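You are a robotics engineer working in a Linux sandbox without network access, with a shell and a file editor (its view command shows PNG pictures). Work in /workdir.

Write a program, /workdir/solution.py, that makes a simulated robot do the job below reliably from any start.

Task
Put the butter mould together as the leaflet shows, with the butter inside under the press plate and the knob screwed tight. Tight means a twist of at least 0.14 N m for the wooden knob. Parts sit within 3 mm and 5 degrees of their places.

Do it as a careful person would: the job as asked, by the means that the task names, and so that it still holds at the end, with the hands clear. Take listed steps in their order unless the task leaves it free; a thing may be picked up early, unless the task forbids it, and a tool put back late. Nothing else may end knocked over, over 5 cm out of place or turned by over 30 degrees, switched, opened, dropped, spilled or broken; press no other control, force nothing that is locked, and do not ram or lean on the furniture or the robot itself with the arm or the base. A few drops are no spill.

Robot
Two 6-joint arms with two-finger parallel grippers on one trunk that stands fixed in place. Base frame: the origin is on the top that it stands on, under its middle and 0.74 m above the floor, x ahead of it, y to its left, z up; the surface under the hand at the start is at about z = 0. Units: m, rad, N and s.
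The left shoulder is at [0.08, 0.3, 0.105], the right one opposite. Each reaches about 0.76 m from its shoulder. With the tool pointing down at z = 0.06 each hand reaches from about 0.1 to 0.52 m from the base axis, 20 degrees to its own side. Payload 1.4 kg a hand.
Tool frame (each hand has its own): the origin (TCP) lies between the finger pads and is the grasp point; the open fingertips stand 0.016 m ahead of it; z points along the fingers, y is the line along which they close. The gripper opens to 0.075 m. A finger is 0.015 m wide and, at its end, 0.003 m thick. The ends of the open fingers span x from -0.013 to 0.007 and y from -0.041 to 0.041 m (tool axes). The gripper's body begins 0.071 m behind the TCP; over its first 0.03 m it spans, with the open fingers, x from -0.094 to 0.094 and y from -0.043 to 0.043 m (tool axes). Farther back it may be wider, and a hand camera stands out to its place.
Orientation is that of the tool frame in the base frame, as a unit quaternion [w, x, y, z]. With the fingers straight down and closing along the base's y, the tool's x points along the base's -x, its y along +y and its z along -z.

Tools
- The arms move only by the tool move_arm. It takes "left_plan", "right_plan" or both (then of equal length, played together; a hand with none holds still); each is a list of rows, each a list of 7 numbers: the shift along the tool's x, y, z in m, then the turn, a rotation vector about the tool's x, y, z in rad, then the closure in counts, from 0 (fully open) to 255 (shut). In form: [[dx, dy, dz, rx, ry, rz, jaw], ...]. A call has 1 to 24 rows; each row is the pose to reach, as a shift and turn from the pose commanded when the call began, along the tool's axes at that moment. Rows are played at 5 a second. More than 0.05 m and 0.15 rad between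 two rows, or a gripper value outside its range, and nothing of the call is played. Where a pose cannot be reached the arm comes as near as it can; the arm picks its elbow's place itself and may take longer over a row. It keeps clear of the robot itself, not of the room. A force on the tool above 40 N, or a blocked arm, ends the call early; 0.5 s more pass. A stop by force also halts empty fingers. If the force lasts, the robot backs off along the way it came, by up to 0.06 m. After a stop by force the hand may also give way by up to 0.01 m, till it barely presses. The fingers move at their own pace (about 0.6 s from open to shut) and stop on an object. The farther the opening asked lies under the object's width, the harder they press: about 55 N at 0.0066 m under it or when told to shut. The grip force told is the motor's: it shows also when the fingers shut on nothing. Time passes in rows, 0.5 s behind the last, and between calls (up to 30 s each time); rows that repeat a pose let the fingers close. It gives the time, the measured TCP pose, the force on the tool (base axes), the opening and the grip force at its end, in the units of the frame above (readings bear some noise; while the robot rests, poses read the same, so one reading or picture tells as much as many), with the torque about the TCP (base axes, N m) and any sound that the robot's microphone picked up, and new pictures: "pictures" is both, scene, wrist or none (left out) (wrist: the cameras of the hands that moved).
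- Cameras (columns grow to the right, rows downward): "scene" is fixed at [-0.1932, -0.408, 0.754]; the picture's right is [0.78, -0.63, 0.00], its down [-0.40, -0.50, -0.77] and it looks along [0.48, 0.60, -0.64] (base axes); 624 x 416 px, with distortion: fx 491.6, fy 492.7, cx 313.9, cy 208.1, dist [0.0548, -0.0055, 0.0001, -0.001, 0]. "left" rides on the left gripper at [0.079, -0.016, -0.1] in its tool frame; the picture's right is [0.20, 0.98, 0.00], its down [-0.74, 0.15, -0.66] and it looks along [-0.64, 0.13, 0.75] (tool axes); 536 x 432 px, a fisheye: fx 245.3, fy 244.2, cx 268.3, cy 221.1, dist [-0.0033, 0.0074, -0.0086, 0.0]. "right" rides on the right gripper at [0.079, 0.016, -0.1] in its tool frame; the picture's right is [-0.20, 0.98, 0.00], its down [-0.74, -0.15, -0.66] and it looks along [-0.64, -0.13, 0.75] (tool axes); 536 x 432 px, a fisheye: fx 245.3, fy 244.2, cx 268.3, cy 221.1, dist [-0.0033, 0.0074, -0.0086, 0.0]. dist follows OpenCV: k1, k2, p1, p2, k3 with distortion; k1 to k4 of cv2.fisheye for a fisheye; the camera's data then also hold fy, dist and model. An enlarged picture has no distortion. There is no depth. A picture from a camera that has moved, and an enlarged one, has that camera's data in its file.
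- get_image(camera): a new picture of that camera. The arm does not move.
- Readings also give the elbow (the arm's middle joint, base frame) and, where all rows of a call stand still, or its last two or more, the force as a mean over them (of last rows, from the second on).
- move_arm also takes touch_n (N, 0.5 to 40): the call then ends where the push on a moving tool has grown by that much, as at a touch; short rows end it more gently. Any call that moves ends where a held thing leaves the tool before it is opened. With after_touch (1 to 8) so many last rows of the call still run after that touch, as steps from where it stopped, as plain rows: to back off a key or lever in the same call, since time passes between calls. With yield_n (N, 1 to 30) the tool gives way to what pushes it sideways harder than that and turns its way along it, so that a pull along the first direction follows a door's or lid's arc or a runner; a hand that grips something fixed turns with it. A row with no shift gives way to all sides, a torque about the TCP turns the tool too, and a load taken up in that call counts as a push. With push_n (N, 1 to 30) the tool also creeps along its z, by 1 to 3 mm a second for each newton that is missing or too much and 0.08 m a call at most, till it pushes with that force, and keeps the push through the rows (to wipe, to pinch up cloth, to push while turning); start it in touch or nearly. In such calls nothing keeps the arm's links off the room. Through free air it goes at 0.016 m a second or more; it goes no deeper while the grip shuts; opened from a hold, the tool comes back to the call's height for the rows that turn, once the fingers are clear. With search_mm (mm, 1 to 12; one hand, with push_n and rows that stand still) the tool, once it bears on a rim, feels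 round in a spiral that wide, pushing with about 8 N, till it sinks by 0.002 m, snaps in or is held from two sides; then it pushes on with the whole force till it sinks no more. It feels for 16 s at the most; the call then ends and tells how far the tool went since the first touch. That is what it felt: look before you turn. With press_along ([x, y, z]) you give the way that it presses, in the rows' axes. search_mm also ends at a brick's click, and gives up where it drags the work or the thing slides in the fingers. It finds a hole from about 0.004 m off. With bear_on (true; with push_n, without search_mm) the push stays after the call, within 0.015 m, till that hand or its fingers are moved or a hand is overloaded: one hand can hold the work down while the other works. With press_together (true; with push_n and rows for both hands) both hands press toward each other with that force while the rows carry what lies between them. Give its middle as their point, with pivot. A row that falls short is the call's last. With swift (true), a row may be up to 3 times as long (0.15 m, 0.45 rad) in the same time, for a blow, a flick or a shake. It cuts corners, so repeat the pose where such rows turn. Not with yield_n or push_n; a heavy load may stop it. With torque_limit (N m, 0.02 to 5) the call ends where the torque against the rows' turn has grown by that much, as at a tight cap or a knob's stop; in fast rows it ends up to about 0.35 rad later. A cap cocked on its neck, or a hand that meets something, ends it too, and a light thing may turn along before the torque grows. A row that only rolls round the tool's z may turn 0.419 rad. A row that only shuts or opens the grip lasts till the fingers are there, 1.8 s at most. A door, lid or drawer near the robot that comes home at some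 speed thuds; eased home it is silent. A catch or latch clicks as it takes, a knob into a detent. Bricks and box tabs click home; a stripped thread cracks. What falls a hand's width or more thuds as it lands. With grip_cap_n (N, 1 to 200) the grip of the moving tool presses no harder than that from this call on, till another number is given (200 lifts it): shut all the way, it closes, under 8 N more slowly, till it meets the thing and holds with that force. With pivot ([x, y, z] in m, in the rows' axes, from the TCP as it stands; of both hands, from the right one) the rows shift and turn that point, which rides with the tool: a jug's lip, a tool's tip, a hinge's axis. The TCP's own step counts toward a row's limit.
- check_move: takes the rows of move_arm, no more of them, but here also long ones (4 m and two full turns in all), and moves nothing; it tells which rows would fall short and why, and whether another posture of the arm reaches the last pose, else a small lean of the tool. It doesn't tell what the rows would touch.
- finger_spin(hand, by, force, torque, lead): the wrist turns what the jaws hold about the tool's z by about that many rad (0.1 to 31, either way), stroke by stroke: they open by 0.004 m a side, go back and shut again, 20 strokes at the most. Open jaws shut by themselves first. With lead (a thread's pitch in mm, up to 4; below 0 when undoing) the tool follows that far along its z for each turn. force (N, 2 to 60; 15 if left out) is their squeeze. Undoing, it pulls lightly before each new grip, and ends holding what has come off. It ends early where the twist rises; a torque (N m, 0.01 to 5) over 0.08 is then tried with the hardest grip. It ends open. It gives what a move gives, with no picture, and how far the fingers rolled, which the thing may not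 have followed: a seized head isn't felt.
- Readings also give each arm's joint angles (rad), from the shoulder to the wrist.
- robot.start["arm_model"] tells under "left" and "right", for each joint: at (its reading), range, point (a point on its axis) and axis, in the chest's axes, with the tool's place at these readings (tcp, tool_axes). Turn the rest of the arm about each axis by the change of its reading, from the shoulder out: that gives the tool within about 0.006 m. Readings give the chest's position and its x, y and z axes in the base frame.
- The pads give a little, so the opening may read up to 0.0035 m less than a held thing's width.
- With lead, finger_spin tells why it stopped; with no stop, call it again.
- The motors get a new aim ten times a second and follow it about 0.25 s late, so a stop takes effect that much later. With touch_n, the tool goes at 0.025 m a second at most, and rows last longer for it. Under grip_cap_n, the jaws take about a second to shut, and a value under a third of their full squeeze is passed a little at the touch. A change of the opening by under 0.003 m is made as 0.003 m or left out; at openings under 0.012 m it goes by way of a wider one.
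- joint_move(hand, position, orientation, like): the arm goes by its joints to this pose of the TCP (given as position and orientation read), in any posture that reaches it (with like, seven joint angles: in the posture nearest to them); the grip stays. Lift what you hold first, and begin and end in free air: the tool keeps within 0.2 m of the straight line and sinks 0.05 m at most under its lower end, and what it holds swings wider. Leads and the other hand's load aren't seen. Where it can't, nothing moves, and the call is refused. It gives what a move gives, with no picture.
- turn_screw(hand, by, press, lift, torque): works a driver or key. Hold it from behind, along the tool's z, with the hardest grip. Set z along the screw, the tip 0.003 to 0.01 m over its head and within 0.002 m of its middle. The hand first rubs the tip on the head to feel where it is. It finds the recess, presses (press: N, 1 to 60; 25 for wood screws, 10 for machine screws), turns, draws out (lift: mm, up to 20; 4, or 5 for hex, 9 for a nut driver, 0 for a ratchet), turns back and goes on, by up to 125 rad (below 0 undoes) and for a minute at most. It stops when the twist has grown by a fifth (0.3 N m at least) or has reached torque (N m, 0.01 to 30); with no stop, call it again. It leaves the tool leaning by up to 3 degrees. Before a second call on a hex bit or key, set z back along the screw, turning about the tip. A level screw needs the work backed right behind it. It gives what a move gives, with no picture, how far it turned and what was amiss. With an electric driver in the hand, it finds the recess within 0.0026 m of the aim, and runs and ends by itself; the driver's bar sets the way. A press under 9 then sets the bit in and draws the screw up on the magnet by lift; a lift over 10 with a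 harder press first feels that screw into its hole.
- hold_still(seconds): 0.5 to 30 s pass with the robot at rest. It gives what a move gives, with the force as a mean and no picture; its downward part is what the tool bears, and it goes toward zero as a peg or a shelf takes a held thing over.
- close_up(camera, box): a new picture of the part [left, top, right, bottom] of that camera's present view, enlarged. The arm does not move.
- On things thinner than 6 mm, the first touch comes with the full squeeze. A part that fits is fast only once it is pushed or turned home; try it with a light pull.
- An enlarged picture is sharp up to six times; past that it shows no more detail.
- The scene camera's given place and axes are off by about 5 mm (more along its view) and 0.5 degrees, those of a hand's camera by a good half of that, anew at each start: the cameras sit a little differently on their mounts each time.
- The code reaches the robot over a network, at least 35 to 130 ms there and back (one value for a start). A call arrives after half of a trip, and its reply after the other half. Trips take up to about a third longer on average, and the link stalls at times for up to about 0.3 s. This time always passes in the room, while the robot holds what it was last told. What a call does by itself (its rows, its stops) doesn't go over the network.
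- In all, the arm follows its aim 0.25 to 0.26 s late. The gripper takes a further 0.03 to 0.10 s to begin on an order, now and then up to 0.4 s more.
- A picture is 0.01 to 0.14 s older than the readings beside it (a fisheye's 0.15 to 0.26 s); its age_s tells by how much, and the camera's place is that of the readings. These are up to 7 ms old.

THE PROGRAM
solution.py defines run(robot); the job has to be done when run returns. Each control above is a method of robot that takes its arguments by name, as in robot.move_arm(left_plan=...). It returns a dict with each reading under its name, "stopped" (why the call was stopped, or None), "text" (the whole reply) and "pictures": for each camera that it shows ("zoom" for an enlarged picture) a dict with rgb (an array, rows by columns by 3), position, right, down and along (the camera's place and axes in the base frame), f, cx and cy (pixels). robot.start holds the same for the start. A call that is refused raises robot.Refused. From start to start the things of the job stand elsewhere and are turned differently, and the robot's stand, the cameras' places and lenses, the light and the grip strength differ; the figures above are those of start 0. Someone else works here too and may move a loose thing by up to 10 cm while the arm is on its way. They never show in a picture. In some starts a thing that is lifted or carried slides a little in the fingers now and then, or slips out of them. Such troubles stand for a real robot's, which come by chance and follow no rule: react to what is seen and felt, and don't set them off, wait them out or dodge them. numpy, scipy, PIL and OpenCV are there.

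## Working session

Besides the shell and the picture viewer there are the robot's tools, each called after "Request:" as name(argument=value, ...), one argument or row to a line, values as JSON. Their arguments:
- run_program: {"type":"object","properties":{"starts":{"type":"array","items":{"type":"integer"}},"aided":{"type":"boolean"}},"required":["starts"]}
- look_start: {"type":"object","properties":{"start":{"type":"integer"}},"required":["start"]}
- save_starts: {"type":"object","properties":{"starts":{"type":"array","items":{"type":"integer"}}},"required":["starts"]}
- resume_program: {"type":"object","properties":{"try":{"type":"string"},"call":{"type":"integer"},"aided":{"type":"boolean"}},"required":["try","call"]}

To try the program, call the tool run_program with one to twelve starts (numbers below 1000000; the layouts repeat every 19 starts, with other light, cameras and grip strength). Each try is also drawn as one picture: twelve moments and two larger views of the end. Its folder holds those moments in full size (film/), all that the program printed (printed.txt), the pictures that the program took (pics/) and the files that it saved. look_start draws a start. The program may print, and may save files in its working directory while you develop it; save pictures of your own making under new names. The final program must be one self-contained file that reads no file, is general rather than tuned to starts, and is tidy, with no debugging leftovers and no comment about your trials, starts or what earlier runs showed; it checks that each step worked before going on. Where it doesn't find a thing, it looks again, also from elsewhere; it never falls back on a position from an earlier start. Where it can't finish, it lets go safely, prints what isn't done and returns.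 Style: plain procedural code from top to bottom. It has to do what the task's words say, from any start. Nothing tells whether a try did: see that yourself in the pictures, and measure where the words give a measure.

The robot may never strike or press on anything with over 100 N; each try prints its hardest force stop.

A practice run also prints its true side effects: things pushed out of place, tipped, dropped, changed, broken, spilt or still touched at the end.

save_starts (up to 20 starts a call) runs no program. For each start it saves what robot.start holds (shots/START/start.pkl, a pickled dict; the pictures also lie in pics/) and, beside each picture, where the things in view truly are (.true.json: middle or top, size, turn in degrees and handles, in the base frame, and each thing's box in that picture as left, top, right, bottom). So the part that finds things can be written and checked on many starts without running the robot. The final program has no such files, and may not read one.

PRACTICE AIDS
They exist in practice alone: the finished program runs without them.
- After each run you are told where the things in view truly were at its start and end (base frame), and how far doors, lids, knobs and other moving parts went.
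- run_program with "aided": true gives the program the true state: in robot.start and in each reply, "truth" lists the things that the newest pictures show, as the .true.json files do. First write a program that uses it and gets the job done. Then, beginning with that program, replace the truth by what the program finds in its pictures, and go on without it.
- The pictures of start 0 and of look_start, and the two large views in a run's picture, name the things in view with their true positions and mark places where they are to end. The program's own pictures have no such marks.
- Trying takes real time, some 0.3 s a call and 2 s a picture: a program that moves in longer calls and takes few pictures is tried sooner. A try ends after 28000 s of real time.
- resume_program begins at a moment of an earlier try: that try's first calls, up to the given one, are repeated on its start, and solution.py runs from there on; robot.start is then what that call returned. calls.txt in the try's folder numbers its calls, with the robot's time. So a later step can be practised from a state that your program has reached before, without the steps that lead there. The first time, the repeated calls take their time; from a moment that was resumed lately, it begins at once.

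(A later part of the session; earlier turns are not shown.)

```bash
cd /workdir; cat src/d_plan.py
```

```text
# ---------------------------------------------------------------- the parts and their places

# Where the parts belong, in the base's frame and in the leaflet's order.
PLACES = {
    'side': [flat(0, -0.035, 0.012, 0), flat(0, 0.035, 0.012, np.pi)],
    'end': [flat(x, 0, 0.022, np.pi / 2) for x in (-0.066, 0.066)],
    'clamp': [flat(x, 0, 0.052, np.pi / 2) for x in (-0.0854, 0.0854)],
    'butter': [shift(z=0.022)],
    'plate': [shift(z=0.072)],
    'knob': [shift(z=0.092)],
}

# How a part is held to be put in (mm): the width between the fingers, the height of their
# tips over its foot, and how far they rise to be well clear of it.
GRIPS = {'side': (14, 42, 40), 'end': (12, 35, 37), 'clamp': (14, 27, 25), 'butter': (50, 31, 32),
         'plate': (54, 8, 37), 'knob': (32, 10, 40)}

# The blocks by which a part that has fallen over can be taken.
BLOCKS = {
    'side': [(-75, 75, -7, 7, 0, 70)],
    'end': [(-32.5, 32.5, -6, 6, 0, 60)],
    'clamp': [(-42, 42, -7, 7, 25, 40), (-55, -43, -7, 7, 0, 40), (43, 55, -7, 7, 0, 40)],
    'butter': [(-57, 57, -25, 25, 0, 50)],
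    'plate': [(-59, 59, -27, 27, 0, 20)],
    'knob': [(-16, 16, -16, 16, 14, 38), (-13, 13, -13, 13, 0, 10)],
}

# A tight part goes in tilted, with the lower edge that the camera sees first.  It sways while it
# sinks, till that edge finds the gap, slides up to the gap's end and is then laid level.  Each line:
# the rows to get there, that edge's offset along the part and its height over its place (mm), the
# tilt (degrees), how far this edge and the far one sway across, and how far the part sways along (mm).
ENTRIES = {
    'side': ((0, -4, 15, 4, 0, 0, 0), (24, -4, 5, 4, 2.5, 2.5, 0), (6, -3, -1, 4, 2.5, 2.5, 0), (6, 5, -1, 4, 1, 1, 0),
             (18, 5, -3, 0, 1, 2.5, 0), (6, 2, -6, -1, 1, 2, 0), (3, 0, -5, 0, 0, 0, 0)),
    'end': ((0, -2, 65, 8, 0, 0, 0), (24, -2, 56, 8, 2, 2, 0), (6, 2.5, 55, 8, 1, 1, 0), (24, 2.5, 54, 0, 1, 2.5, 0),
            (6, 1.5, 47, 0, 1, 2.5, 0)),
    'clamp': ((0, 4, 36, 7, 0, 0, 0), (5, 4, 16, 7, 0, 0, 0), (5, -2, 16, 7, 0, 0, 0), (6, -2, 15, 0, 0, 0, 0),
              (3, 0, 9, 0, 0, 0, 0), (18, 0, 3, 0, 2, 2, 0), (12, 0, 1, 0, 3.5, 3.5, 0), (6, 0, -4, 0, 2, 3.5, 0),
              (3, 0, -4, 0, 0, 0, 0)),
    'butter': ((0, 0, 66, 0, 0, 0, 0), (12, 0, 52, 0, 1, 1, 0)),
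    'plate': ((0, -3, 15, 4, 0, 0, 0), (24, -3, 5, 4, 2.5, 2.5, 0), (6, 4, 4, 4, 1, 1, 0), (24, 3.5, 1, 0, 1, 3, 0),
              (3, 0, 0, 0, 0, 0, 0)),
    'knob': ((0, 0, 16, 0, 0, 0, 0), (12, 0, 9.5, 0, 1, 1, 1), (12, 0, 7, 0, 2.5, 2.5, 2.5), (3, 0, 4, 0, 0, 0, 0)),
}

# In mm over its place: a part meets its guides at the first height, and has found its way in once it lies lower
# than the second.  It is then lowered to the third and let go, and has to be seen lower than the fourth.
HEIGHTS = {'side': (10, 4, -5, 3.5), 'end': (60, 55.5, -5, 3.5), 'clamp': (27, 3.2, -4, 3.2), 'butter': (60, 58, 27, 10),
           'plate': (10, 6, 0, 4), 'knob': (12, 9.8, 4, 9.8)}


def turns_of(world, kind):
    """The poses, in the base's frame, in which a part fills one of the places that are left."""
    angles = np.arange(0, 2 * np.pi, {'side': 2, 'knob': 0.125}.get(kind, 1) * np.pi)
    return (np.array(world.places[kind])[:, None] @ turn(2, angles)).reshape(-1, 4, 4)


def righted(thing, T):
    """Of the poses in which a thing looks the same as at T, the most upright one."""
    if thing.kind == 'knob':
        return T @ turn(2, np.arctan2(T[2, 1], T[2, 0]))
    corners = thing.shape['corners']
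    same = [S for S in about(thing.shape['middle'], QUARTER_TURNS)
            if np.linalg.norm(moved(S, corners)[:, None] - corners, axis=-1).min(1).max() < MM]
    return max(T @ same, key=lambda T: T[2, 2])


def levelled(thing, T, floor):
    """The pose T set flat on a floor of this height."""
    tilt = np.cross(T[:3, :3] @ T[2, :3].round(), (0, 0, 1))
    T = about(moved(T, thing.shape['middle']), from_step(np.r_[0, 0, 0, tilt])) @ T
    return shift(z=floor - moved(T, thing.shape['corners'])[:, 2].min()) @ T


def look_alikes(thing, T):
    """The pose T, and others in which the thing has nearly the same outline."""
    turns = {'side': [turn(axis, np.pi) for axis in range(3)], 'end': [turn(1, np.pi / 2)], 'knob': [turn(0, np.pi)]}
    return [T] + [T @ about(thing.shape['middle'], S) for S in turns.get(thing.kind, [])]


def entry(part, hand):
    """The part's poses, row by row, on its way into its place (which is the origin)."""
    keys = np.array(ENTRIES[part.kind], float)
    rows = np.arange(keys[:, 0].sum() + 1)
    along, height, tilt = (np.interp(rows, np.cumsum(keys[:, 0]), values) for values in keys.T[1:4])
    sways = np.repeat(keys[:, 4:], np.maximum(keys[:, 0], 1).astype(int), 0).T * MM
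    first, far, lengthwise = sways * np.sin((rows + [[0], [0], [1.5]]) * np.pi / 3)
    near = np.sign(hand[0, 0] + 1e-9)
    edge = near * part.shape['corners'][:, 0].max()
    return (flat(edge + near * along * MM + lengthwise, first, height * MM, (first - far) / (2 * edge))
            @ turn(1, near * tilt * DEG) @ shift(-edge))


def leaning(part, angles):
    """Turns of a part that tip it sideways in the mouth of its guides."""
    return about((0, 0, HEIGHTS[part.kind][0] * MM), turn(0, np.asarray(angles)))


def within_reach(world, arm, place, poses):
    """Poses of the held part against its place, each leaning by as little as the arm's reach allows."""
    angles = np.linspace(-0.2, 0.2, 81)
    leant = leaning(arm.holds, angles)[:, None] @ poses
    room = slack(arm, world.mould.pose @ place @ leant @ inv(arm.grip))
    return leant[np.argmin(abs(angles)[:, None] + 100 * np.maximum(0, 0.025 - room), 0), range(leant.shape[1])]


# ---------------------------------------------------------------- ways through free air

CARRY = 0.105  # hand and load travel this high, over everything on the table
FOOT = joined_boxes([(-45, 45, -45, 45, 0, 150)], 'black')
WRIST = [box_corners((-94, -8, -36, 36, -230, -71)), box_corners((-10, 96, -30, 30, -140, -88))]


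def skin(pieces, spacing):
    """Points all over the surfaces of some convex pieces."""
    shares = np.array([(a, b, 24 - a - b) for a in range(25) for b in range(25 - a)]) / 24
    points = np.vstack([(shares @ piece[ConvexHull(piece).simplices]).reshape(-1, 3) for piece in pieces])
    return np.vstack([points[np.unique((points / spacing).round(), axis=0, return_index=True)[1]], *pieces])


FINGER = skin(hand_shape(0)['pieces'][:1], 0.006)
PALM = skin(hand_shape(0)['pieces'][2:] + WRIST, 0.016)


def hand_points(opening):
    finger = FINGER + (0, opening / 2, 0)
    return np.vstack([finger, finger * (1, -1, 1), PALM])


def whole_hand(opening):
    return with_planes({'pieces': hand_shape(opening)['pieces'] + WRIST})


def standing(world, *but):
    """Shapes and poses of the things whose places are known."""
    return [(t.shape, t.pose) for t in world.things if not t.lost and not any(t is b for b in but)]


def obstacles(world, *but):
    """Shapes and poses of what stands on the table, the robot's own feet included."""
    return standing(world, *but) + [(FOOT, shift(x, y)) for x, y in [(0, 0), *(arm.points[0, :2] for arm in world.arms)]]


def clearance(poses, points, things, table=0.0):
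    """The least gap, up to 0.03, that points riding at these poses leave to the things and the table."""
    points = moved(np.array(poses), points).reshape(-1, 3)
    gap = points[:, 2].min() - table
    for shape, T in things:
        corners = moved(T, shape['corners'])
        near = points[((points > corners.min(0) - 0.03) & (points < corners.max(0) + 0.03)).all(1)]
        if len(near):
            gap = min(gap, gap_to(shape, moved(inv(T), near)).min())
    return min(gap, 0.03)


def straight(A, B, count):
    """Poses from A on to B's position."""
    return flat(*(np.linspace(0, 1, count) * (B - A)[:3, 3:]), 0) @ A


def lifted(arm, T, rise, points=None):
    """The pose T raised, or raised till the points are that high; the tool leans and draws back where it must."""
    out = T[:3, 3] - arm.points[0]
    heading = turn(2, np.arctan2(out[1], out[0]))
    lean, back = (a.ravel() for a in np.meshgrid(np.arange(-0.6, 0.8, 0.04), np.arange(0, 0.16, 0.01)))
    poses = about(T[:3, 3], heading @ turn(1, -lean) @ heading.T) @ T
    if points is not None:
        rise = np.maximum(0, rise - (poses[:, 2, :3] @ points.T + poses[:, 2, 3:]).min(1))
        back = back - max(0, 0.2 - np.hypot(*out[:2]))
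    poses[:, :3, 3] -= back[:, None] * heading[:3, 0]
    poses[:, 2, 3] += rise
    room = slack(arm, poses)
    return poses[np.argmin(abs(lean) + 6 * back + 100 * np.maximum(0, 0.04 - room))]


def between(arm, A, B, step):
    """Poses after A up to B, with the joints turning evenly by at most step."""
    a, b = backward(arm, A), backward(arm, B)
    if np.isnan(b - a).any():
        raise Trouble('the way is out of reach')
    return forward(arm, np.linspace(a, b, int(np.abs(b - a).max() / step) + 2)[1:])


def route(arm, A, B, points):
    """Poses from A to B by way of the carrying height."""
    first, last = (lifted(arm, T, CARRY, points) for T in (A, B))
    stops = [A, first, *(lifted(arm, T, CARRY, points) for T in between(arm, first, last, 0.5)[:-1]), last, B]
    return np.vstack([between(arm, a, b, 0.07) for a, b in zip(stops, stops[1:])])


def station(arm, bearing, radius, height, roll=0.0, lean=0.0):
    """A hand pose round the arm's foot; a positive bearing is toward the arm's own side."""
    return (flat(*arm.points[0, :2], 0, arm.side * bearing) @ shift(radius, 0, height)
            @ turn(1, -lean) @ turn(2, arm.side * roll) @ DOWN)


REST = (0.9, 0.2, 0.155)


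# ---------------------------------------------------------------- choosing arm and grasp
# A grasp holds the hand's pose in the part's frame, its pose before it goes in, and the width that it closes on.
# Its skew turns it against a part that leans awkwardly; the closing fingers then straighten that part.

TIP = 0.016


def pitched(tips, width, clear, pitches):
    """Grasps with the fingertips at a pose whose z points away from the part."""
    poses = tips @ flat(0, 0, 0.007 * abs(np.sin(pitches)), 0) @ turn(1, pitches) @ DOWN @ shift(z=-TIP)
    return [SimpleNamespace(pose=T, hover=shift(*clear * tips[:3, 2]) @ T, width=width, skew=np.eye(4)) for T in poses]


def usual_grasps(part):
    """The ways to hold a part for putting it in."""
    width, height, clear = np.array(GRIPS[part.kind]) * MM
    return [grasp for spin in np.arange(0, 2 * np.pi, np.pi / 8 if part.kind == 'knob' else np.pi)
            for grasp in pitched(flat(0, 0, height, spin), width, clear, np.arange(-0.7, 0.71, 0.1))]


def all_grasps(part):
    """The ways to hold a part from any of its sides."""
    grasps = []
    for block, R in itertools.product(BLOCKS[part.kind], QUARTER_TURNS):
        spans = np.reshape(block, (3, 2)) * MM
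        length, width, height = abs(np.ptp(spans, axis=1) @ R[:3, :3])
        depth = min(0.022, height - 0.0025)
        for along in {0, min(0, 0.015 - length / 2) * 0.8, max(0, length / 2 - 0.015) * 0.8} if width < OPEN else ():
            tips = shift(*spans.mean(1)) @ R @ shift(along, 0, height / 2 - depth)
            grasps += pitched(tips, width, depth + 0.02, np.arange(-0.9, 0.91, 0.15))
    return [grasp for grasp in grasps if gap_to(part.shape, moved(grasp.pose, hand_points(grasp.width))).min() > -MM]


def effort(world, parts, grasps, most_lean=1.0):
    """How awkward it is for each arm, with each grasp, at each of a part's poses; infinite where it can't."""
    parts = np.reshape(parts, (-1, 4, 4))
    poses, hovers = (np.array(each)[:, None] for each in zip(*((g.pose, g.hover) for g in grasps)))
    lean = np.arccos(np.clip(-poses[:, 0, :3, 2] @ parts[:, 2, :3].T, -1, 1))
    costs = np.full((2, *lean.shape), np.inf)
    g, k = np.nonzero(lean < most_lean)
    for arm, cost in zip(world.arms, costs):
        room = np.minimum(slack(arm, parts[k] @ poses[g, 0]), slack(arm, parts[k] @ hovers[g, 0]))
        cost[g, k] = np.where(room > 0.03, lean[g, k] + 0.03 / np.maximum(room, 0.03), np.inf)
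    return costs


def cheapest(costs, fine):
    """The index of the least finite cost that passes a test, or None."""
    for index in zip(*np.unravel_index(np.argsort(costs, axis=None)[:400], costs.shape)):
        if np.isfinite(costs[index]) and fine(*index):
            return index
    return None


def sweep(T, grasp):
    """The hand's poses on its way to a part at T."""
    return T @ straight(grasp.hover, grasp.pose, 5)


def picks(world, part, grasps, skews):
    """Those grasps that can take the part where it lies, each with its skew and opening, and their costs for each arm."""
    grasps = [SimpleNamespace(**vars(g) | {'skew': g.pose @ turn(0, angle) @ inv(g.pose)}) for g in grasps for angle in skews]
    costs = effort(world, part.pose, [SimpleNamespace(pose=g.skew @ g.pose, hover=g.skew @ g.hover) for g in grasps])[..., 0]
    things = obstacles(world, part) + [(part.shape, part.pose)]
    for g in np.nonzero(np.isfinite(costs).any(0))[0]:
        grasp = grasps[g]
        for room in (0.02, 0.008):
            grasp.opening = min(OPEN, grasp.width + room)
            gap = clearance(sweep(part.pose @ grasp.skew, grasp), hand_points(grasp.opening), things, -0.003)
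            if gap > 0.001:
                break
        costs[:, g] += 0.001 / gap + 0.008 / room + RANDOM.uniform(0, 0.3 * world.troubles) if gap > 0.001 else np.inf
    usable = np.isfinite(costs).any(0)
    return list(itertools.compress(grasps, usable)), costs[:, usable]


def puts(world, part, grasps):
    """What it costs each arm to put the part in with each grasp at each of its places; it leans only if it must."""
    places = world.mould.pose @ turns_of(world, part.kind)
    ways = [entry(part, grasp.pose)[[-1, 0]] @ grasp.pose for grasp in grasps + usual_grasps(part)[:30]]
    for lean in (0, 0.07, 0.14):
        costs = np.minimum(*(effort(world, places, [SimpleNamespace(pose=low @ last, hover=high @ shift(z=0.005) @ first)
                                                    for last, first in ways])
                             for low, high in leaning(part, np.outer((lean, -lean), (0.6, 1)))))
        if np.isfinite(costs).any():
            return 2 * costs[:, :len(grasps)]
    raise Trouble(f'neither hand reaches the place of the {part.kind}')


def free_spots(world, part, lying=np.eye(4)):
    """Poses on the bare table for a part that lies in a certain way, and what it costs to go on from each."""
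    hull = ConvexHull(world.extent).equations
    x, y, yaw = RANDOM.uniform((0.14, -0.45, 0), (0.48, 0.55, 2 * np.pi), (4000, 3)).T
    spots = flat(x, y, 0, yaw)[(np.c_[x, y] @ hull[:, :2].T + hull[:, 2]).max(1) < 0] @ lying
    taken = np.ones((400, 800), np.uint8)
    for shape, T in obstacles(world, part):
        cv2.fillConvexPoly(taken, cv2.convexHull((moved(T, shape['corners'])[:, 1::-1] * 500 + (400, 0)).astype(np.int32)), 0)
    gaps = cv2.distanceTransform(taken, cv2.DIST_L2, 3) / 500
    cells = (moved(spots, part.shape['point'][::8])[..., :2] * 500 + (0, 400)).astype(int)
    gap = gaps[cells[..., 0], cells[..., 1]].min(1)
    roomy = np.nonzero(gap > 0.012)[0][:500]
    spots, grasps = spots[roomy], usual_grasps(part)[:45]
    onward = (effort(world, spots, grasps) + puts(world, part, grasps).min(2, keepdims=True)).min((0, 1))
    return spots, np.minimum(onward, 10 + 10 * abs(spots[:, 1, 3])) + 0.02 / gap[roomy]


def has_room(world, part, T, grasp, opening):
    """Whether the hand can leave a part at T."""
    return clearance(sweep(T, grasp), hand_points(min(OPEN, opening)), obstacles(world, part), -0.002) > 0


def plan_meeting(world, part, grasps, to_pick):
    """The arm and grasp to take a fallen part with, the other hand's grasp, and the pose in the air where they meet."""
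    seconds = [grasp for grasp in all_grasps(part) if grasp.pose[2, 2] < -0.72 and (grasp.hover - grasp.pose)[2, 3] > 0.01]
    meetings = np.tile(np.eye(4), (1500, 1, 1))
    meetings[:, :3, :3] = Rotation.random(1500, RANDOM).as_matrix()
    meetings[:, :3, 3] = RANDOM.uniform((0.24, -0.04, 0.18), (0.38, 0.04, 0.25), (1500, 3))
    meetings = meetings @ shift(*-part.shape['middle'])
    giving, taking = (effort(world, meetings, each, 1.35) ** 2 for each in (grasps, seconds))
    where, costs = np.zeros((2, len(grasps), len(seconds)), int), np.zeros((2, len(grasps), len(seconds)))
    for a, g in np.ndindex(2, len(grasps)):
        both = giving[a, g] + taking[1 - a]
        where[a, g], costs[a, g] = both.argmin(1), both.min(1) + 2 * to_pick[a, g]

    def apart(a, g, s):
        T = meetings[where[a, g, s]]
        seconds[s].opening = min(OPEN, seconds[s].width + 0.02)
        pairs = [(world.arms[a], grasps[g], seconds[s]), (world.arms[1 - a], seconds[s], grasps[g])]
        if any(clearance(sweep(T, own), hand_points(own.opening), [(whole_hand(other.opening), T @ other.pose)]) < 0.008
               for _, own, other in pairs):
            return False
        return all(clearance(route(arm, T @ own.hover, station(arm, *REST), PALM), hand_points(own.opening),
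                             [(whole_hand(other.opening), T @ other.pose), (part.shape, T)]) > 0.008
                   for arm, own, other in pairs)

    index = cheapest(costs, apart)
    if index is None:
        return None
    a, g, s = index
    return SimpleNamespace(arm=world.arms[a], grasp=grasps[g], place=None, second=seconds[s], meeting=meetings[where[index]])


def plan_move(world, part, skews):
    """How to bring a part straight to one of its places, or else upright to a spot from where that can be done."""
    places = turns_of(world, part.kind)
    grasps, to_pick = picks(world, part, usual_grasps(part), skews)
    if grasps:
        goals = world.mould.pose @ shift(z=max(HEIGHTS[part.kind][2], 0) * MM + 0.004) @ places
        index = cheapest(to_pick[..., None] + puts(world, part, grasps),
                         lambda _, g, k: has_room(world, part, goals[k], grasps[g], grasps[g].width + 0.004))
        if index:
            return SimpleNamespace(arm=world.arms[index[0]], grasp=grasps[index[1]], place=places[index[2]], second=None)
    if not grasps or part.pose[2, 2] < 0.9:
        grasps, to_pick = picks(world, part, all_grasps(part), skews)
    if not grasps:
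        return None
    spots, onward = free_spots(world, part)
    costs = to_pick[..., None] + effort(world, spots, grasps) + onward
    costs[:, [clearance([grasp.pose], hand_points(grasp.opening), []) < 0.002 for grasp in grasps]] = np.inf
    index = cheapest(costs, lambda _, g, k: has_room(world, part, spots[k], grasps[g], grasps[g].opening))
    if index:
        return SimpleNamespace(arm=world.arms[index[0]], grasp=grasps[index[1]], place=None, second=None)
    return plan_meeting(world, part, grasps, to_pick)
```

```bash
cd /workdir; cat src/c_arm.py src/e_move.py src/z_debug.py
```

```text
# ---------------------------------------------------------------- arms
# An arm's joints truly stand at their readings plus fixed offsets, plus what shifts the tool by a
# fixed step, and its camera sits a little off its given mount.  Hand poses are true poses, not readings.

JOINTS = [0, 1, 3, 4, 5, 6]
AXES = (2, 1, 1, 1, 0, 2)
SQUARE = np.array([0, 0, 1, 1, 1, 0]) * np.pi / 2
DOWN = turn(1, np.pi)
OPEN = 0.075


def read_pose(reply, hand):
    w, x, y, z = reply[hand + '_orientation']
    return pose(Rotation.from_quat([x, y, z, w]).as_matrix(), reply[hand + '_position'])


def make_arm(start, hand):
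    """An arm's geometry at the joint angles SQUARE, where the tool points down, and its state."""
    model = start['arm_model'][hand]
    axes, points, at, limits = (np.array(model[key])[JOINTS] for key in ('axis', 'point', 'at', 'range'))
    points += start['chest position']
    T = np.eye(4)
    for k in range(6):
        swing = about(points[k], from_step(np.r_[0, 0, 0, unit(axes[k]) * (SQUARE[k] - at[k])]))
        axes[k], points[k] = T[:3, :3] @ axes[k], moved(T, points[k])
        T = T @ swing
    points[:, 1] = points[0, 1]
    points[4:] = points[5, 0], points[0, 1], points[4, 2]
    tool = read_pose(start, hand)
    given_mount = inv(tool) @ camera_pose(start['pictures'][hand])
    return SimpleNamespace(hand=hand, side=np.sign(points[0, 1]), points=points, limits=limits, tool=T @ tool,
                           signs=np.sign(axes[range(6), AXES]), given_mount=given_mount, mount=given_mount,
                           offsets=np.zeros(6), shift=np.zeros(3), joints=at, width=start[hand + '_width'],
                           force=0.0, aim=tool, opening=OPEN, holds=None, grip=None)


def forward(arm, joints):
    """Tool pose(s) at joint angles."""
    T = np.eye(4)
    for k in range(6):
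        T = T @ about(arm.points[k], turn(AXES[k], arm.signs[k] * (joints[..., k] - SQUARE[k])))
    return T @ arm.tool


def backward(arm, T):
    """Joint angles for tool pose(s), elbow up; NaN where out of reach."""
    M = T @ inv(arm.tool)
    wrist = M[..., :3, :3] @ arm.points[5] + M[..., :3, 3] - arm.points[0]
    swing = np.arctan2(wrist[..., 1], wrist[..., 0])
    R = turn(2, -swing) @ M
    pitch = np.arctan2(R[..., 0, 2], R[..., 2, 2])
    tip, roll = np.arcsin(-np.clip(R[..., 1, 2], -1, 1)), np.arctan2(R[..., 1, 0], R[..., 1, 1])
    foot, upper, fore, link = np.diff(arm.points[:5, 2] + 1j * arm.points[:5, 0])
    span = wrist[..., 2] + 1j * np.hypot(wrist[..., 0], wrist[..., 1]) - foot - link * np.exp(1j * pitch)
    cosine = (abs(span) ** 2 - abs(upper) ** 2 - abs(fore) ** 2) / (2 * abs(upper * fore))
    elbow = np.arccos(np.where(abs(cosine) < 1, cosine, np.nan)) - np.angle(fore / upper)
    shoulder = np.angle(span * np.conj(upper + fore * np.exp(1j * elbow)))
    return np.stack([swing, shoulder, elbow, pitch - shoulder - elbow, tip, roll], -1) * arm.signs + SQUARE


def true_joints(arm, joints):
    """The angles at which the joints stand at their readings."""
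    nudged = backward(arm, shift(*arm.shift / 100) @ forward(arm, joints))
    return joints + arm.offsets + 100 * (nudged - joints)


def hand_at(arm, joints):
    """True hand pose(s) at joint readings."""
    return forward(arm, true_joints(arm, joints))


def joints_at(arm, T, rounds=8):
    """Joint readings at true hand pose(s)."""
    joints = rough = backward(arm, shift(*-arm.shift) @ T) - arm.offsets
    for _ in range(rounds):
        joints = np.clip(joints + np.nan_to_num(backward(arm, T) - true_joints(arm, joints)), rough - 0.05, rough + 0.05)
    return joints


def hand_pose(arm):
    return hand_at(arm, arm.joints)


def slack(arm, T):
    """How far (rad) the joints and their readings stay from their limits, and the elbow from straight, at hand pose(s)."""
    joints = np.array([backward(arm, T), joints_at(arm, T, 0)])
    room = np.minimum(joints - arm.limits[:, 0], arm.limits[:, 1] - joints).min(-1)
    return np.nan_to_num(np.minimum(room, joints[..., 2] - 0.55).min(0), nan=-1.0)


# ---------------------------------------------------------------- moving and looking

FRICTION = 0.22 * DEG  # by about this much a moving joint trails its command


def note(world, reply):
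    """Takes over the readings of a reply, and notices a part that has slipped out."""
    for arm in world.arms:
        arm.joints = backward(arm, read_pose(reply, arm.hand))
        arm.width, arm.force = reply[arm.hand + '_width'], reply[arm.hand + '_finger_force']
    for arm in world.arms:
        part = arm.holds
        if part:
            part.pose = hand_pose(arm) @ arm.grip
        if part and (arm.width < arm.grasp.width - 0.008 or arm.force < 1.2):
            arm.holds, arm.opening, part.lost = None, OPEN, True
            raise Trouble(f'the {part.kind} slipped out of the fingers')


def play(world, arm, aims, **options):
    """Plays rows of tool poses, as the readings have them; arm.aim keeps the one that was last commanded."""
    jaw = round(255 * (1 - arm.opening / OPEN))
    for _ in range(len(aims) // 24 + 4):
        chunk = aims[:24]
        rows = [[*map(float, to_step(T)), jaw] for T in inv(arm.aim) @ chunk]
        reply = world.robot.move_arm(**{arm.hand + '_plan': rows}, **options)
        stopped = reply['stopped'] or ''
        arm.aim = read_pose(reply, arm.hand) if stopped else chunk[-1]
        note(world, reply)
        if 'left the tool' in stopped:
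            # Soft butter that gives between the fingers passes for lost; note has checked that it is there.
            aims = aims[np.linalg.norm(chunk - arm.aim, axis=(1, 2)).argmin():]
        elif stopped and 'torque_limit' not in options:
            break
        elif stopped or len(aims) <= 24:
            return reply
        else:
            aims = aims[24:]
    raise Trouble('a move was stopped: ' + stopped)


def readings_at(arm, poses):
    """The joint readings at hand poses."""
    joints = joints_at(arm, np.reshape(poses, (-1, 4, 4)))
    allowed = np.clip(joints, *arm.limits.T)
    if not (abs(joints - allowed) < 0.08).all():
        raise Trouble('the way is out of reach')
    return allowed


def paced(arm, joints, stride):
    """Rows that follow a path of joint readings, at most stride and 0.14 rad apart."""
    rows, aims = [arm.aim], forward(arm, joints)
    while len(aims):
        ahead = np.array([to_step(T) for T in inv(rows[-1]) @ aims])
        sizes = np.maximum(np.linalg.norm(ahead[:, :3], axis=1) / stride, np.linalg.norm(ahead[:, 3:], axis=1) / 0.14)
        within = np.argmax(np.r_[sizes, 2] > 1)
        rows.append(aims[within - 1] if within else rows[-1] @ from_step(ahead[0] / np.ceil(sizes[0])))
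        aims = aims[within:]
    return np.array(rows[1:] + rows[-1:])


def follow(world, arm, poses, stride=0.035):
    """Moves the hand to a pose in free air, or along a path."""
    play(world, arm, paced(arm, readings_at(arm, poses), stride))


def settle(world, arm, poses, stride=0.035):
    """As follow, but a fading shake frees the joints of their friction, so that the sag that is left can be taken out."""
    joints = readings_at(arm, poses)
    shake = np.outer(np.linspace(0.8, 0, 11) * (-1) ** np.arange(11) * DEG, (1, 1, -1, 1, 1, 1))
    reply = play(world, arm, np.vstack([paced(arm, joints, stride), forward(arm, joints[-1] + shake)]))
    arm.aim = read_pose(reply, arm.hand)


def feel(world, arm, poses):
    """Plays hand poses that lie close together, one a row, with each joint's command ahead by its friction."""
    joints = readings_at(arm, poses)
    lead = FRICTION * np.tanh(np.diff(joints, axis=0, prepend=[arm.joints]) / (0.1 * DEG))
    play(world, arm, np.vstack([paced(arm, joints[:1] + lead[:1], 0.01)[:-1], forward(arm, joints + lead)]))


def set_fingers(world, arm, opening, **options):
    arm.opening = opening
    return play(world, arm, np.array([arm.aim] * 2), **options)


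def way_to(arm, T):
    """Poses that bring the hand, with its load, to T by way of the carrying height."""
    points = hand_points(max(arm.width, arm.opening))
    if arm.holds:
        points = np.vstack([points, moved(arm.grip, arm.holds.shape['corners'])])
    return route(arm, hand_pose(arm), T, points)


def rest(world, arm):
    """Takes an arm out of the way."""
    T = station(arm, *REST)
    if np.linalg.norm((hand_pose(arm) - T)[:3, 3]) > 0.03:
        follow(world, arm, way_to(arm, T))


def partner(world, arm):
    return next(other for other in world.arms if other is not arm)


def look(world, arm):
    """A view from the hand's camera."""
    picture = world.robot.get_image(camera=arm.hand)['pictures'][arm.hand]
    arm.joints = backward(arm, camera_pose(picture) @ inv(arm.given_mount))
    other = partner(world, arm)
    return posed({'pictures': [picture], 'arm': arm, 'joints': arm.joints,
                  'screens': [(hand_shape(arm.width), None), (whole_hand(other.width), hand_pose(other))]})


def posed(view):
    """Sets a view's camera and hand where the arm's present calibration puts them."""
    hand = hand_at(view['arm'], view['joints'])
    view['camera'] = hand @ view['arm'].mount
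    view['screens'][0] = view['screens'][0][0], hand
    return view


def enlarge(world, view, points, least=130):
    """Adds to the view an enlarged picture of what lies round some points."""
    whole = view['pictures'][0]
    pixels = project(whole, moved(inv(view['camera']), np.reshape(points, (-1, 3))))
    pixels = pixels[in_picture(whole, pixels)]
    if len(pixels):
        middle = (pixels.min(0) + pixels.max(0)) / 2
        half = np.clip(np.ptp(pixels, axis=0).max() + 12, least, 300) / 2
        corner = np.clip(middle - half, 0, np.array(whole['rgb'].shape[1::-1]) - 2 * half)
        box = [int(v) for v in (*corner, *(corner + 2 * half))]
        view['pictures'].append(world.robot.close_up(camera=view['arm'].hand, box=box)['pictures']['zoom'])


def close_view(world, arm, thing):
    view = look(world, arm)
    enlarge(world, view, moved(thing.pose, thing.shape['point']))
    return view


def overlay(view, items, k=0, scale=1.0):
    pic=view['pictures'][k];im=cv2.resize(pic['rgb'],None,fx=scale,fy=scale,interpolation=cv2.INTER_CUBIC)
    for n,(shape,T) in enumerate(items):
        eye=moved(inv(T),view['camera'][:3,3])-shape['point'];f1=(eye*shape['face1']).sum(1)>0;f2=(eye*shape['face2']).sum(1)>0
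        ok=np.where(shape['smooth'],f1!=f2,f1|f2);ok[1::2]&=shape['smooth'][1::2]
        X=moved(T,shape['point']+1e-4*(shape['face1']+shape['face2']))[ok];X=moved(T,shape['point'])[ok][unhidden(view,X,items)]
        X=moved(inv(view['camera']),X);X=X[X[:,2]>.01]
        for u,v in (project(pic,X)+.5)*scale-.5:
            if abs(u)<5000 and abs(v)<5000: cv2.circle(im,(int(u*16),int(v*16)),9,[(0,255,0),(0,255,255),(255,0,255)][n%3],-1,cv2.LINE_AA,4)
    return im


np.set_printoptions(suppress=True,linewidth=200,precision=1)
SHOT=[0]
def snap(view,items,name):
    SHOT[0]+=1
    ims=[cv2.copyMakeBorder(overlay(view,items,k),0,536-p['rgb'].shape[0],0,0,0) for k,p in enumerate(view['pictures'])]
    cv2.imwrite('v%03d_%s.jpg'%(SHOT[0],name),np.hstack(ims)[...,::-1],[1,92])
def mmdeg(T): return to_step(T)/spread(1,1)
import pickle,sys,time,copy
KEEP=[False]
def bare(view):
    return dict(view,pictures=[{k:v for k,v in p.items() if k not in('tints','light','materials')} for p in view['pictures']])
def keep(name,view,*rest):
    if KEEP[0]: pickle.dump((bare(view),*rest),open('k%03d_%s.pkl'%(SHOT[0]+1,name),'wb'))
class Counted:
    def __init__(s,robot,n=0): s.r=robot;s.n=n;s.truth={};s.alltruth=[];s.last=robot.start
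    def __getattr__(s,k):
        f=getattr(s.r,k)
        if not callable(f) or isinstance(f,type): return f
        def g(*a,**kw):
            s.n+=1;r=f(*a,**kw);s.last=r
            if r.get('truth'): s.truth=r['truth'];s.alltruth=(s.alltruth+[r['truth']])[-16:]
            if r.get('stopped') or 'heard' in r['text'].lower() or 'sound' in r['text'].lower(): print('   [call %d %s: %s | %s]'%(s.n,k,r.get('stopped'),[l for l in r['text'].splitlines() if 'heard' in l.lower() or 'sound' in l.lower()]))
            return r
        return g
def checkpoint(world,name,*more,quiet=False):
    r=world.robot;world.robot=None
    for a in world.arms: a.lens={k:v for k,v in a.lens.items() if k not in('tints','light','materials')}
    pickle.dump((r.n,world,*more),open(name+'.pkl','wb'));world.robot=r
    print('CHECKPOINT',name,r.n,file=sys.stdout if quiet else sys.__stdout__)
def restore(robot,path):
    n,world,*more=pickle.load(open('/workdir/runs/'+path+'.pkl','rb'));world.robot=Counted(robot,n)
    return (world,*more)
def true_height(world,part,place):
    P=world.mould.pose@place;z=place[2,3]
    return [('true %.0f'%((t['foot_top_z'][0]-z)*1e3),t.get('tilt')) for t in world.robot.truth if part.kind in t['name'] and 'holder' not in t['name'] and 'dish' not in t['name'] and np.linalg.norm(t['centre'][:2]-P[:2,3])<.025]
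def logged(f):
    def run(robot):
        out=sys.stdout;sys.stdout=open('full.txt','w',buffering=1)
        try: f(robot)
        finally: sys.stdout.close();sys.stdout=out
    return run
LIMIT=[4]
def true_near(world,thing,T):
    c=moved(T,thing.shape['middle']);k={'base':'mould base'}.get(thing.kind,thing.kind)
    L=[t for t in world.robot.truth if k in t['name'] and 'holder' not in t['name'] and 'dish' not in t['name']]
    if not L: return None
    t=min(L,key=lambda t:np.linalg.norm(t['centre']-c));return 'err',(c-t['centre'])*1e3,'tilt',t.get('tilt'),'vs %.0f'%np.degrees(np.arccos(np.clip(T[2,2],-1,1)))
def keep_seek(world,views,thing,area,T):
    SHOT[0]+=1
    ims=[overlay(v,[(thing.shape,T)]) for v in views[:4]];ims+=[cv2.resize(overlay(views[1],[(thing.shape,T)],-1),(536,432))]*(len(ims)<4)
    cv2.imwrite('v%03d_seek_%s.jpg'%(SHOT[0],thing.kind),np.vstack([np.hstack(ims[:2]),np.hstack(ims[2:])])[...,::-1],[1,92])
    r=world.robot;world.robot=None
    pickle.dump((world,[bare(v) for v in views],thing,area,T,getattr(r,'alltruth',None)),open('k%03d_seek.pkl'%SHOT[0],'wb'));world.robot=r
def begin(robot):
    world=make_world(robot);survey(world);take_stock(world);return world
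ALL=[]
```

```bash
cd /workdir; cat src/f_survey.py
```

```text
# ---------------------------------------------------------------- the first look round

AREA = (0.07, 0.66, -0.62, 0.72)
HOME = (0.0, 0.34, 0.11)
ERROR_SPREAD = np.r_[np.array([0.8, 0.5, 0.5, 3, 2.5, 2.5]) * DEG, [3 * MM] * 6, [0.35 * DEG] * 3]

# Where each hand stands to look round: bearing, radius, height, roll and lean.
STATIONS = ((0.1, 0.38, 0.16, 0.0, 0.2), (0.3, 0.35, 0.155, 1.2, 0.08), (0.8, 0.38, 0.165, 0.0, 0.2),
            (0.9, 0.21, 0.15, 0.0, 0.0), (0.0, 0.2, 0.15, 0.0, 0.0), (-0.9, 0.22, 0.15, 0.0, 0.0),
            (-0.75, 0.34, 0.15, 0.9, 0.05), (-0.1, 0.35, 0.15, -1.4, 0.06))


def make_thing(kind, T=None, on=None):
    """A thing on the table; floor is the height of what it lies flat on, None where that isn't known."""
    return SimpleNamespace(kind=kind, shape=SHAPES[kind], pose=shift(0.3) if T is None else T, lost=T is None, on=on,
                           floor=0.01 if on else 0.004 * (kind == 'butter'), checked=False)


def upright_rests(thing):
    """The poses, but for its place, in which a thing may stand at first."""
    return flat(0, 0, thing.floor, np.arange(0, 0.1 if thing.kind == 'knob' else np.pi, 7.5 * DEG))


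def look_round(world, stations, thing=None):
    """Views from some stations, given as (arm, hand pose); with an enlarged picture of a thing, if one is given."""
    views = []
    for arm, T in stations:
        rest(world, partner(world, arm))
        follow(world, arm, way_to(arm, T))
        views.append(close_view(world, arm, thing) if thing else look(world, arm))
    return views


def finger_tips(width):
    return np.array([(0.0059, side * (width / 2 + 0.0015), 0.0144) for side in (-1, 1)])


def find_finger_tips(arm, views):
    """Pixels of the open fingers' tips, dark against the brightest that the views show behind them."""
    bright = np.max([view['pictures'][0]['rgb'].max(2) for view in views], 0).astype(np.float32)
    tips = []
    for u, v in project(views[0]['pictures'][0], moved(inv(arm.mount), finger_tips(OPEN))).round().astype(int):
        patch = cv2.resize(bright[v - 22:v + 26, u - 24:u + 24], None, fx=4, fy=4, interpolation=cv2.INTER_CUBIC)
        dark = patch < (np.percentile(patch, 3) + np.median(patch[:100])) / 2
        labels = cv2.connectedComponents(dark.astype(np.uint8))[1]
        rows, columns = np.nonzero(labels == np.bincount(labels[-1][labels[-1] > 0], minlength=2).argmax())
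        tips.append((np.array([columns[rows < rows.min() + 8].mean(), rows.min()]) + 0.5) / 4 + (u - 24.5, v - 22.5))
    return np.array(tips)


def sighting(view, thing, found):
    """What a fit tells of the camera's pose against a thing, and how much that weighs."""
    seen = inv(view['camera']) @ found['pose']
    R, lever = seen[:3, :3].T, inv(seen)[:3, 3]
    carry = np.block([[R, np.cross(lever, R.T).T], [np.zeros((3, 3)), R]])
    doubt = 4 * inv(found['information'] + np.diag(spread(100, 100) ** -2)) + carry * spread(0.5, 0.15) ** 2 @ carry.T
    return SimpleNamespace(arm=view['arm'], joints=view['joints'], thing=thing, back=inv(seen),
                           weight=inv(np.linalg.cholesky(doubt)))


def adjust(arm, errors):
    """Gives an arm its errors: joint offsets, the hand's shift at the home pose, the camera's step off its mount."""
    home = backward(arm, station(arm, *HOME))
    arm.offsets, arm.mount = errors[:6], arm.given_mount @ from_step(errors[9:])
    arm.shift = errors[6:9] + (forward(arm, home) - forward(arm, home + arm.offsets))[:3, 3]


def calibrate(world, views, sightings):
    """Settles the arms' errors and the sighted things' places together."""
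    things = [t for t in world.things if any(s.thing is t for s in sightings)]
    places = np.array([t.pose for t in things]).reshape(-1, 4, 4)

    def misfits(x, tolerance):
        for thing, T in zip(things, places @ flat(x[30::3], x[31::3], 0, x[32::3])):
            thing.pose = T
        parts = [x[30:] / 0.1]
        for arm, errors in zip(world.arms, x[:30].reshape(2, 15)):
            adjust(arm, errors)
            tips = project(arm.lens, moved(inv(arm.mount), finger_tips(OPEN)))
            parts += [errors / ERROR_SPREAD, np.arcsinh(2 * (tips - arm.tips)).ravel()]
            own = [s for s in sightings if s.arm is arm]
            if own:
                cameras = hand_at(arm, np.array([s.joints for s in own])) @ arm.mount
                off = [s.back for s in own] @ inv(cameras) @ [s.thing.pose for s in own]
                steps = np.c_[off[:, :3, 3], Rotation.from_matrix(off[:, :3, :3]).as_rotvec()]
                miss = np.einsum('nij,nj->ni', [s.weight for s in own], steps)
                size = (miss ** 2).sum(1, keepdims=True) / tolerance ** 2 + 1e-9
                parts.append((miss * np.sqrt(np.log1p(size) / size)).ravel())
        return np.concatenate(parts)

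    x = np.zeros(30 + 3 * len(things))
    for tolerance in (30, 10, 3):
        x = least_squares(misfits, x, args=(tolerance,), x_scale=0.01, max_nfev=15).x
    misfits(x, tolerance)
    for view in views:
        posed(view)


def first_sightings(world, views, thing):
    """Finds a thing in each view on its own, as the arms are not calibrated yet, and keeps what agrees."""
    hits = []
    for view in views:
        y = view['camera'][1, 3]
        area = (AREA[0], 0.58, max(AREA[2], y - 0.36), min(AREA[3], y + 0.36))
        for score, T in find([view], thing.shape, upright_rests(thing), area, standing(world), 1, spread(4, 2.5)):
            if score > 0.3:
                found = fit(view, thing.shape, T, spread(10, 3.5))
                if found['match'] > 0.5:
                    hits.append((score * found['match'], view, found))
    if not hits:
        return []
    places = np.array([found['pose'][:2, 3] for _, _, found in hits])
    agree = np.linalg.norm(places[:, None] - places, axis=-1) < 0.05
    scores = np.array([hit[0] for hit in hits])
    best = (agree @ scores + scores).argmax()
    yaw = yaw_of(hits[best][2]['pose'])
    thing.pose, thing.lost = flat(*places[agree[best]].mean(0), thing.floor, yaw), False
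    sightings = []
    for _, view, found in itertools.compress(hits, agree[best]):
        if np.cos(yaw_of(found['pose']) - yaw) < 0:
            found = fit(view, thing.shape, found['pose'] @ turn(2, np.pi), spread(10, 3.5), widely=False)
        if found['match'] > 0.5:
            sightings.append(sighting(view, thing, found))
    return sightings


def all_sightings(world, views, thing, T):
    """Fits a thing near T in every view that shows it well."""
    fits = [(view, fit(view, thing.shape, T, spread(4, 1.2), standing(world, thing))) for view in views]
    return [sighting(view, thing, found) for view, found in fits if found['match'] > 0.5 and found['count'] > 25]


def survey(world):
    """Looks round with both hands, calibrates the arms and finds the things."""
    views = []
    for arm in world.arms:
        own = look_round(world, [(arm, station(arm, *where)) for where in STATIONS])
        rest(world, arm)
        arm.lens, arm.table, arm.tips = own[0]['pictures'][0], table_tint(own), find_finger_tips(arm, own)
        views += own
    kinds = ['base', 'sides', 'ends', 'butter', 'knob', 'plate']
    world.things = [make_thing(kind) for kind in kinds]
    calibrate(world, views, [s for thing in world.things for s in first_sightings(world, views, thing)])
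    world.things = [make_thing(kind) for kind in kinds + ['clamp', 'clamp']]
    sightings = []
    for thing in world.things:
        jitter = spread((4, 4, 0), (0, 0, 3))
        for score, T in find(views, thing.shape, upright_rests(thing), AREA, standing(world), 2, jitter):
            own = all_sightings(world, views, thing, T) if score > 0.2 and thing.lost else []
            if own:
                thing.pose, thing.lost = T, False
                sightings += own
    calibrate(world, views, sightings)
    pickle.dump([bare(v) for v in views], open('survey.pkl', 'wb')) if KEEP[0] else 0  #dbg


def take_stock(world):
    """Notes the mould, the boards in their holders, the butter's dish, and how far the free table surely reaches."""
    world.mould = world.things[0]
    world.extent = [t.pose[:2, 3] for t in world.things] + [arm.points[0, :2] for arm in world.arms]
    for thing in list(world.things):
        if thing.kind in ('sides', 'ends'):
            board = thing.kind[:-1]
            thing.kind, thing.shape = board + ' holder', SHAPES[board + ' holder']
            world.things += [make_thing(board) if thing.lost else make_thing(board, thing.pose @ slot, thing)
                             for slot in IN_HOLDER]
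        if thing.kind == 'butter' and not thing.lost:
            world.things.append(make_thing('dish', shift(z=-thing.floor) @ thing.pose))


# ---------------------------------------------------------------- keeping track of things

def lose(thing):
    thing.lost = True
    return Trouble(f'the {thing.kind} is not where it was')


def relocate(world, thing, T):
    """Gives a thing a new pose; what stands on it goes along."""
    for other in world.things:
        if other.on is thing:
            relocate(world, other, T @ inv(thing.pose) @ other.pose)
    for arm in world.arms:
        if arm.holds is thing:
            arm.grip = inv(hand_pose(arm)) @ T
    thing.pose = T


SEEN = 0.2  # a thing that is there has at least this share of its edges borne out


def fit_resting(world, view, thing, T):
    """Fits a thing that lies about at T."""
    upward = abs(T[2, :3]) > 0.7
    if thing.floor is None:
        return fit(view, thing.shape, T, spread(np.where(upward, 0.3, 3), 2), standing(world, thing))
    doubt = spread(np.where(upward, 1.5, 3), np.where(upward, 1.3, 0.5))
    return fit(view, thing.shape, levelled(thing, T, thing.floor), doubt, standing(world, thing))


def refit(world, view, thing):
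    """Corrects a thing's pose from a view; tells whether it is still there."""
    found = fit_resting(world, view, thing, thing.pose)
    if thing is not world.mould:  #dbg
        print('  refit', thing.kind, '%.2f %.2f' % (found['match'], weakest(found)), found['count'], mmdeg(inv(thing.pose) @ found['pose']))  #dbg
        keep('refit', view, thing.kind, thing.pose, thing.floor, standing(world, thing), world.robot.truth)  #dbg
        snap(view, [(thing.shape, found['pose'])], 'refit_' + thing.kind[:5])  #dbg
    else:  #dbg
        print(' mould %.2f %.2f' % (found['match'], weakest(found)), end='')  #dbg
    if found['match'] > SEEN:
        relocate(world, thing, found['pose'])
    return found['match'] > SEEN


def check_ends(world, view, thing):
    """Corrects the pose of a thing that has been pushed along itself, so that most of its edges still fit."""
    whole = dict(view, pictures=view['pictures'][:1])
    along = thing.pose[:3, 0] * (1, 1, 0)
    fits = [fit_resting(world, whole, thing, shift(*step * along) @ thing.pose) for step in (0, -0.02, 0.02, -0.04, 0.04)]
    best = np.argmax([weakest(found) + 0.1 * (k == 0) for k, found in enumerate(fits)])
    if best:
        print('NUDGED', thing.kind, ['%.2f' % weakest(f) for f in fits])  #dbg
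        relocate(world, thing, fits[best]['pose'])


def turned_otherwise(world, view, part):
    """Tells a part's pose from those that look nearly alike; true if it was mistaken."""
    poses = [T for T in look_alikes(part, part.pose) if not part.on or T[2, 2] > 0.9] or [part.pose]
    fits = [fit_resting(world, view, part, T) for T in poses]
    best = np.argmax([evidence(found) + 4 * (k == 0) for k, found in enumerate(fits)])
    print('  alike', ['%.0f' % evidence(f) for f in fits])  #dbg
    if best:
        relocate(world, part, righted(part, fits[best]['pose']))
    part.checked = True
    return best > 0


def fit_in_all(world, views, thing, T):
    """Fits a thing near T to several views together; gives the pose and how well they bear it out."""
    others = standing(world, thing)
    for doubt in (spread(5, 4), spread(2.5, 1.5)):
        fits = [found for view in views if (found := fit(view, thing.shape, T, doubt, others))['count'] > 20]
        weights = [found['match'] ** 4 * inv(4 * inv(found['information'] + np.diag(doubt ** -2)) + np.diag(spread(1, 0.3) ** 2))
                   for found in fits]
        if not fits:
            return SimpleNamespace(pose=T, match=0.0, score=0.0, evidence=0.0)
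        pull = sum(weight @ to_step(inv(T) @ found['pose']) for weight, found in zip(weights, fits))
        T = T @ from_step(np.linalg.solve(sum(weights) + 1e-3 * np.eye(6), pull))
    match = sum(found['match'] * found['count'] for found in fits) / (40 + sum(found['count'] for found in fits))
    sunk = max(0, -0.003 - clearance([T], thing.shape['point'][::3], others))
    score = (match + weakest(*fits)) / 2 - 20 * sunk
    return SimpleNamespace(pose=T, match=match, score=score, evidence=sum(map(evidence, fits)))


def any_rests(thing):
    """Poses, but for its place, in which a fallen thing may lie: flat on the table, or aslant on something."""
    count = 3000
    aslant = RANDOM.random(count) < 0.6
    poses = flat(0, 0, 0, RANDOM.uniform(0, 2 * np.pi, count)) @ turn(0, aslant * RANDOM.normal(0, 0.4, count))
    poses = poses @ turn(2, RANDOM.uniform(0, 2 * np.pi, count)) @ RANDOM.choice(QUARTER_TURNS, count)
    poses = poses @ shift(*-thing.shape['middle'])
    floors = aslant * RANDOM.choice([0, 0, 0, 0.012, 0.024, 0.04, 0.06, 0.08], count)
    poses[:, 2, 3] += floors - moved(poses, thing.shape['corners'])[..., 2].min(1)
    return poses


def search(world, views, thing, area):
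    """The pose of a thing that the views bear out best."""
    if thing is world.mould:
        rests, jitter = turn(2, np.arange(0, 2 * np.pi, 7.5 * DEG)), spread((4, 4, 0), (0, 0, 3))
    else:
        rests, jitter = any_rests(thing), spread(5, 6)
    others = standing(world, thing)
    same_colour = [(shape, T) for shape, T in others if shape['colour'][0] == thing.shape['colour'][0]]
    poses = [T for masks in (others, same_colour) for _, T in find(views, thing.shape, rests, area, masks, 12, jitter)[:5]]
    if thing.kind in PLACES and not world.mould.lost:
        poses += [world.mould.pose @ place for place in world.places[thing.kind]]
    fits = [fit_in_all(world, views, thing, T) for T in poses + [thing.pose]]
    print('  search', ['%.2f' % f.score for f in fits])  #dbg
    steps = [way * step for step in np.arange(0.02, 0.45 * np.ptp(thing.shape['corners'][:, 0]), 0.02) for way in (1, -1)]
    fits += [fit_in_all(world, views, thing, found.pose @ shift(step))
             for found in sorted(fits, key=lambda found: -found.match)[:3] for step in steps]
    best = max(fits, key=lambda found: found.score)
    size = np.linalg.norm(thing.shape['corners'] - thing.shape['middle'], axis=1).max()
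    for reach in np.linspace(0.025, 0.004, 16 if best.score > 0.45 else 40):
        step = from_step(RANDOM.normal(size=6) * np.repeat([0.003, reach / size], 3))
        tried = RANDOM.choice(look_alikes(thing, best.pose)) @ about(thing.shape['middle'], step)
        best = max(best, fit_in_all(world, views, thing, tried), key=lambda found: found.score)
    alikes = [fit_in_all(world, views, thing, T) for T in look_alikes(thing, best.pose)]
    ALL[:] = fits + alikes  #dbg
    best = max([found for found in alikes if found.score > best.score - 0.1] or [best], key=lambda found: found.evidence)
    print('SEEK', thing.kind, len(views), '%.2f (%.2f)' % (best.score, best.match), best.pose[:3, 3] * 1e3, best.pose[2, :3], true_near(world, thing, best.pose))  #dbg
    keep_seek(world, views, thing, area, best.pose)  #dbg
    return best


def stations_near(world, thing):
    """Three stations with a near and clear view of a thing's place, each with the hand rolled another way."""
    points = moved(thing.pose, thing.shape['middle']) + box_corners((-20, 20, -20, 20, 0, 10))
    hand, stations = hand_shape(OPEN), []
    for roll in (-1.3, 0, 1.3):
        options = []
        for arm, bearing, radius in itertools.product(world.arms, np.arange(-1, 1.2, 0.1), np.arange(0.2, 0.385, 0.03)):
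            T = station(arm, bearing, radius, 0.15, roll, max(0, 3 * (radius - 0.3)))
            seen = moved(inv(T @ arm.mount), points)
            clear = in_picture(arm.lens, project(arm.lens, seen), 40) & ~hidden_by(hand, moved(inv(T), points), arm.mount[:3, 3])
            if slack(arm, T) > 0.03:
                options.append(((clear / np.linalg.norm(seen, axis=1)).sum() * RANDOM.uniform(0.8, 1), arm, T))
        stations.append(max(options, key=lambda option: option[0])[1:])
    return sorted(stations, key=lambda pair: pair[0].hand)


def search_near(world, thing, radius):
    """Looks for a thing within a radius of the place that it is thought to have."""
    x, y = thing.pose[:2, 3]
    views = look_round(world, stations_near(world, thing), thing if radius < 0.1 else None)
    return search(world, views, thing, (x - radius, x + radius, y - radius, y + radius))


def seek(world, thing):
    """Finds a lost thing: first near its last place, then all over the table; each find gets a closer look."""
    for attempt in range(3):
        if attempt:
            turned_by = (attempt - 1) * np.array([0.25, -0.03, 0, -0.4, 0])
            stations = [(arm, station(arm, *(where + turned_by))) for arm in world.arms for where in STATIONS]
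            thing.pose = search(world, look_round(world, stations), thing, AREA).pose
        else:
            thing.pose = search_near(world, thing, 0.2).pose
        found = search_near(world, thing, 0.06)
        T = found.pose
        if found.score > 0.38:
            lies_flat = abs(T[2, :3]).max() > 0.995 and moved(T, thing.shape['corners'])[:, 2].min() < 0.004
            thing.floor, thing.on, thing.lost, thing.checked = 0.0 if lies_flat else None, None, False, False
            T = levelled(thing, T, 0) if lies_flat else T
            thing.pose = T if thing is world.mould else righted(thing, T)
            return
    raise Trouble(f'the {thing.kind} is nowhere to be seen')
```

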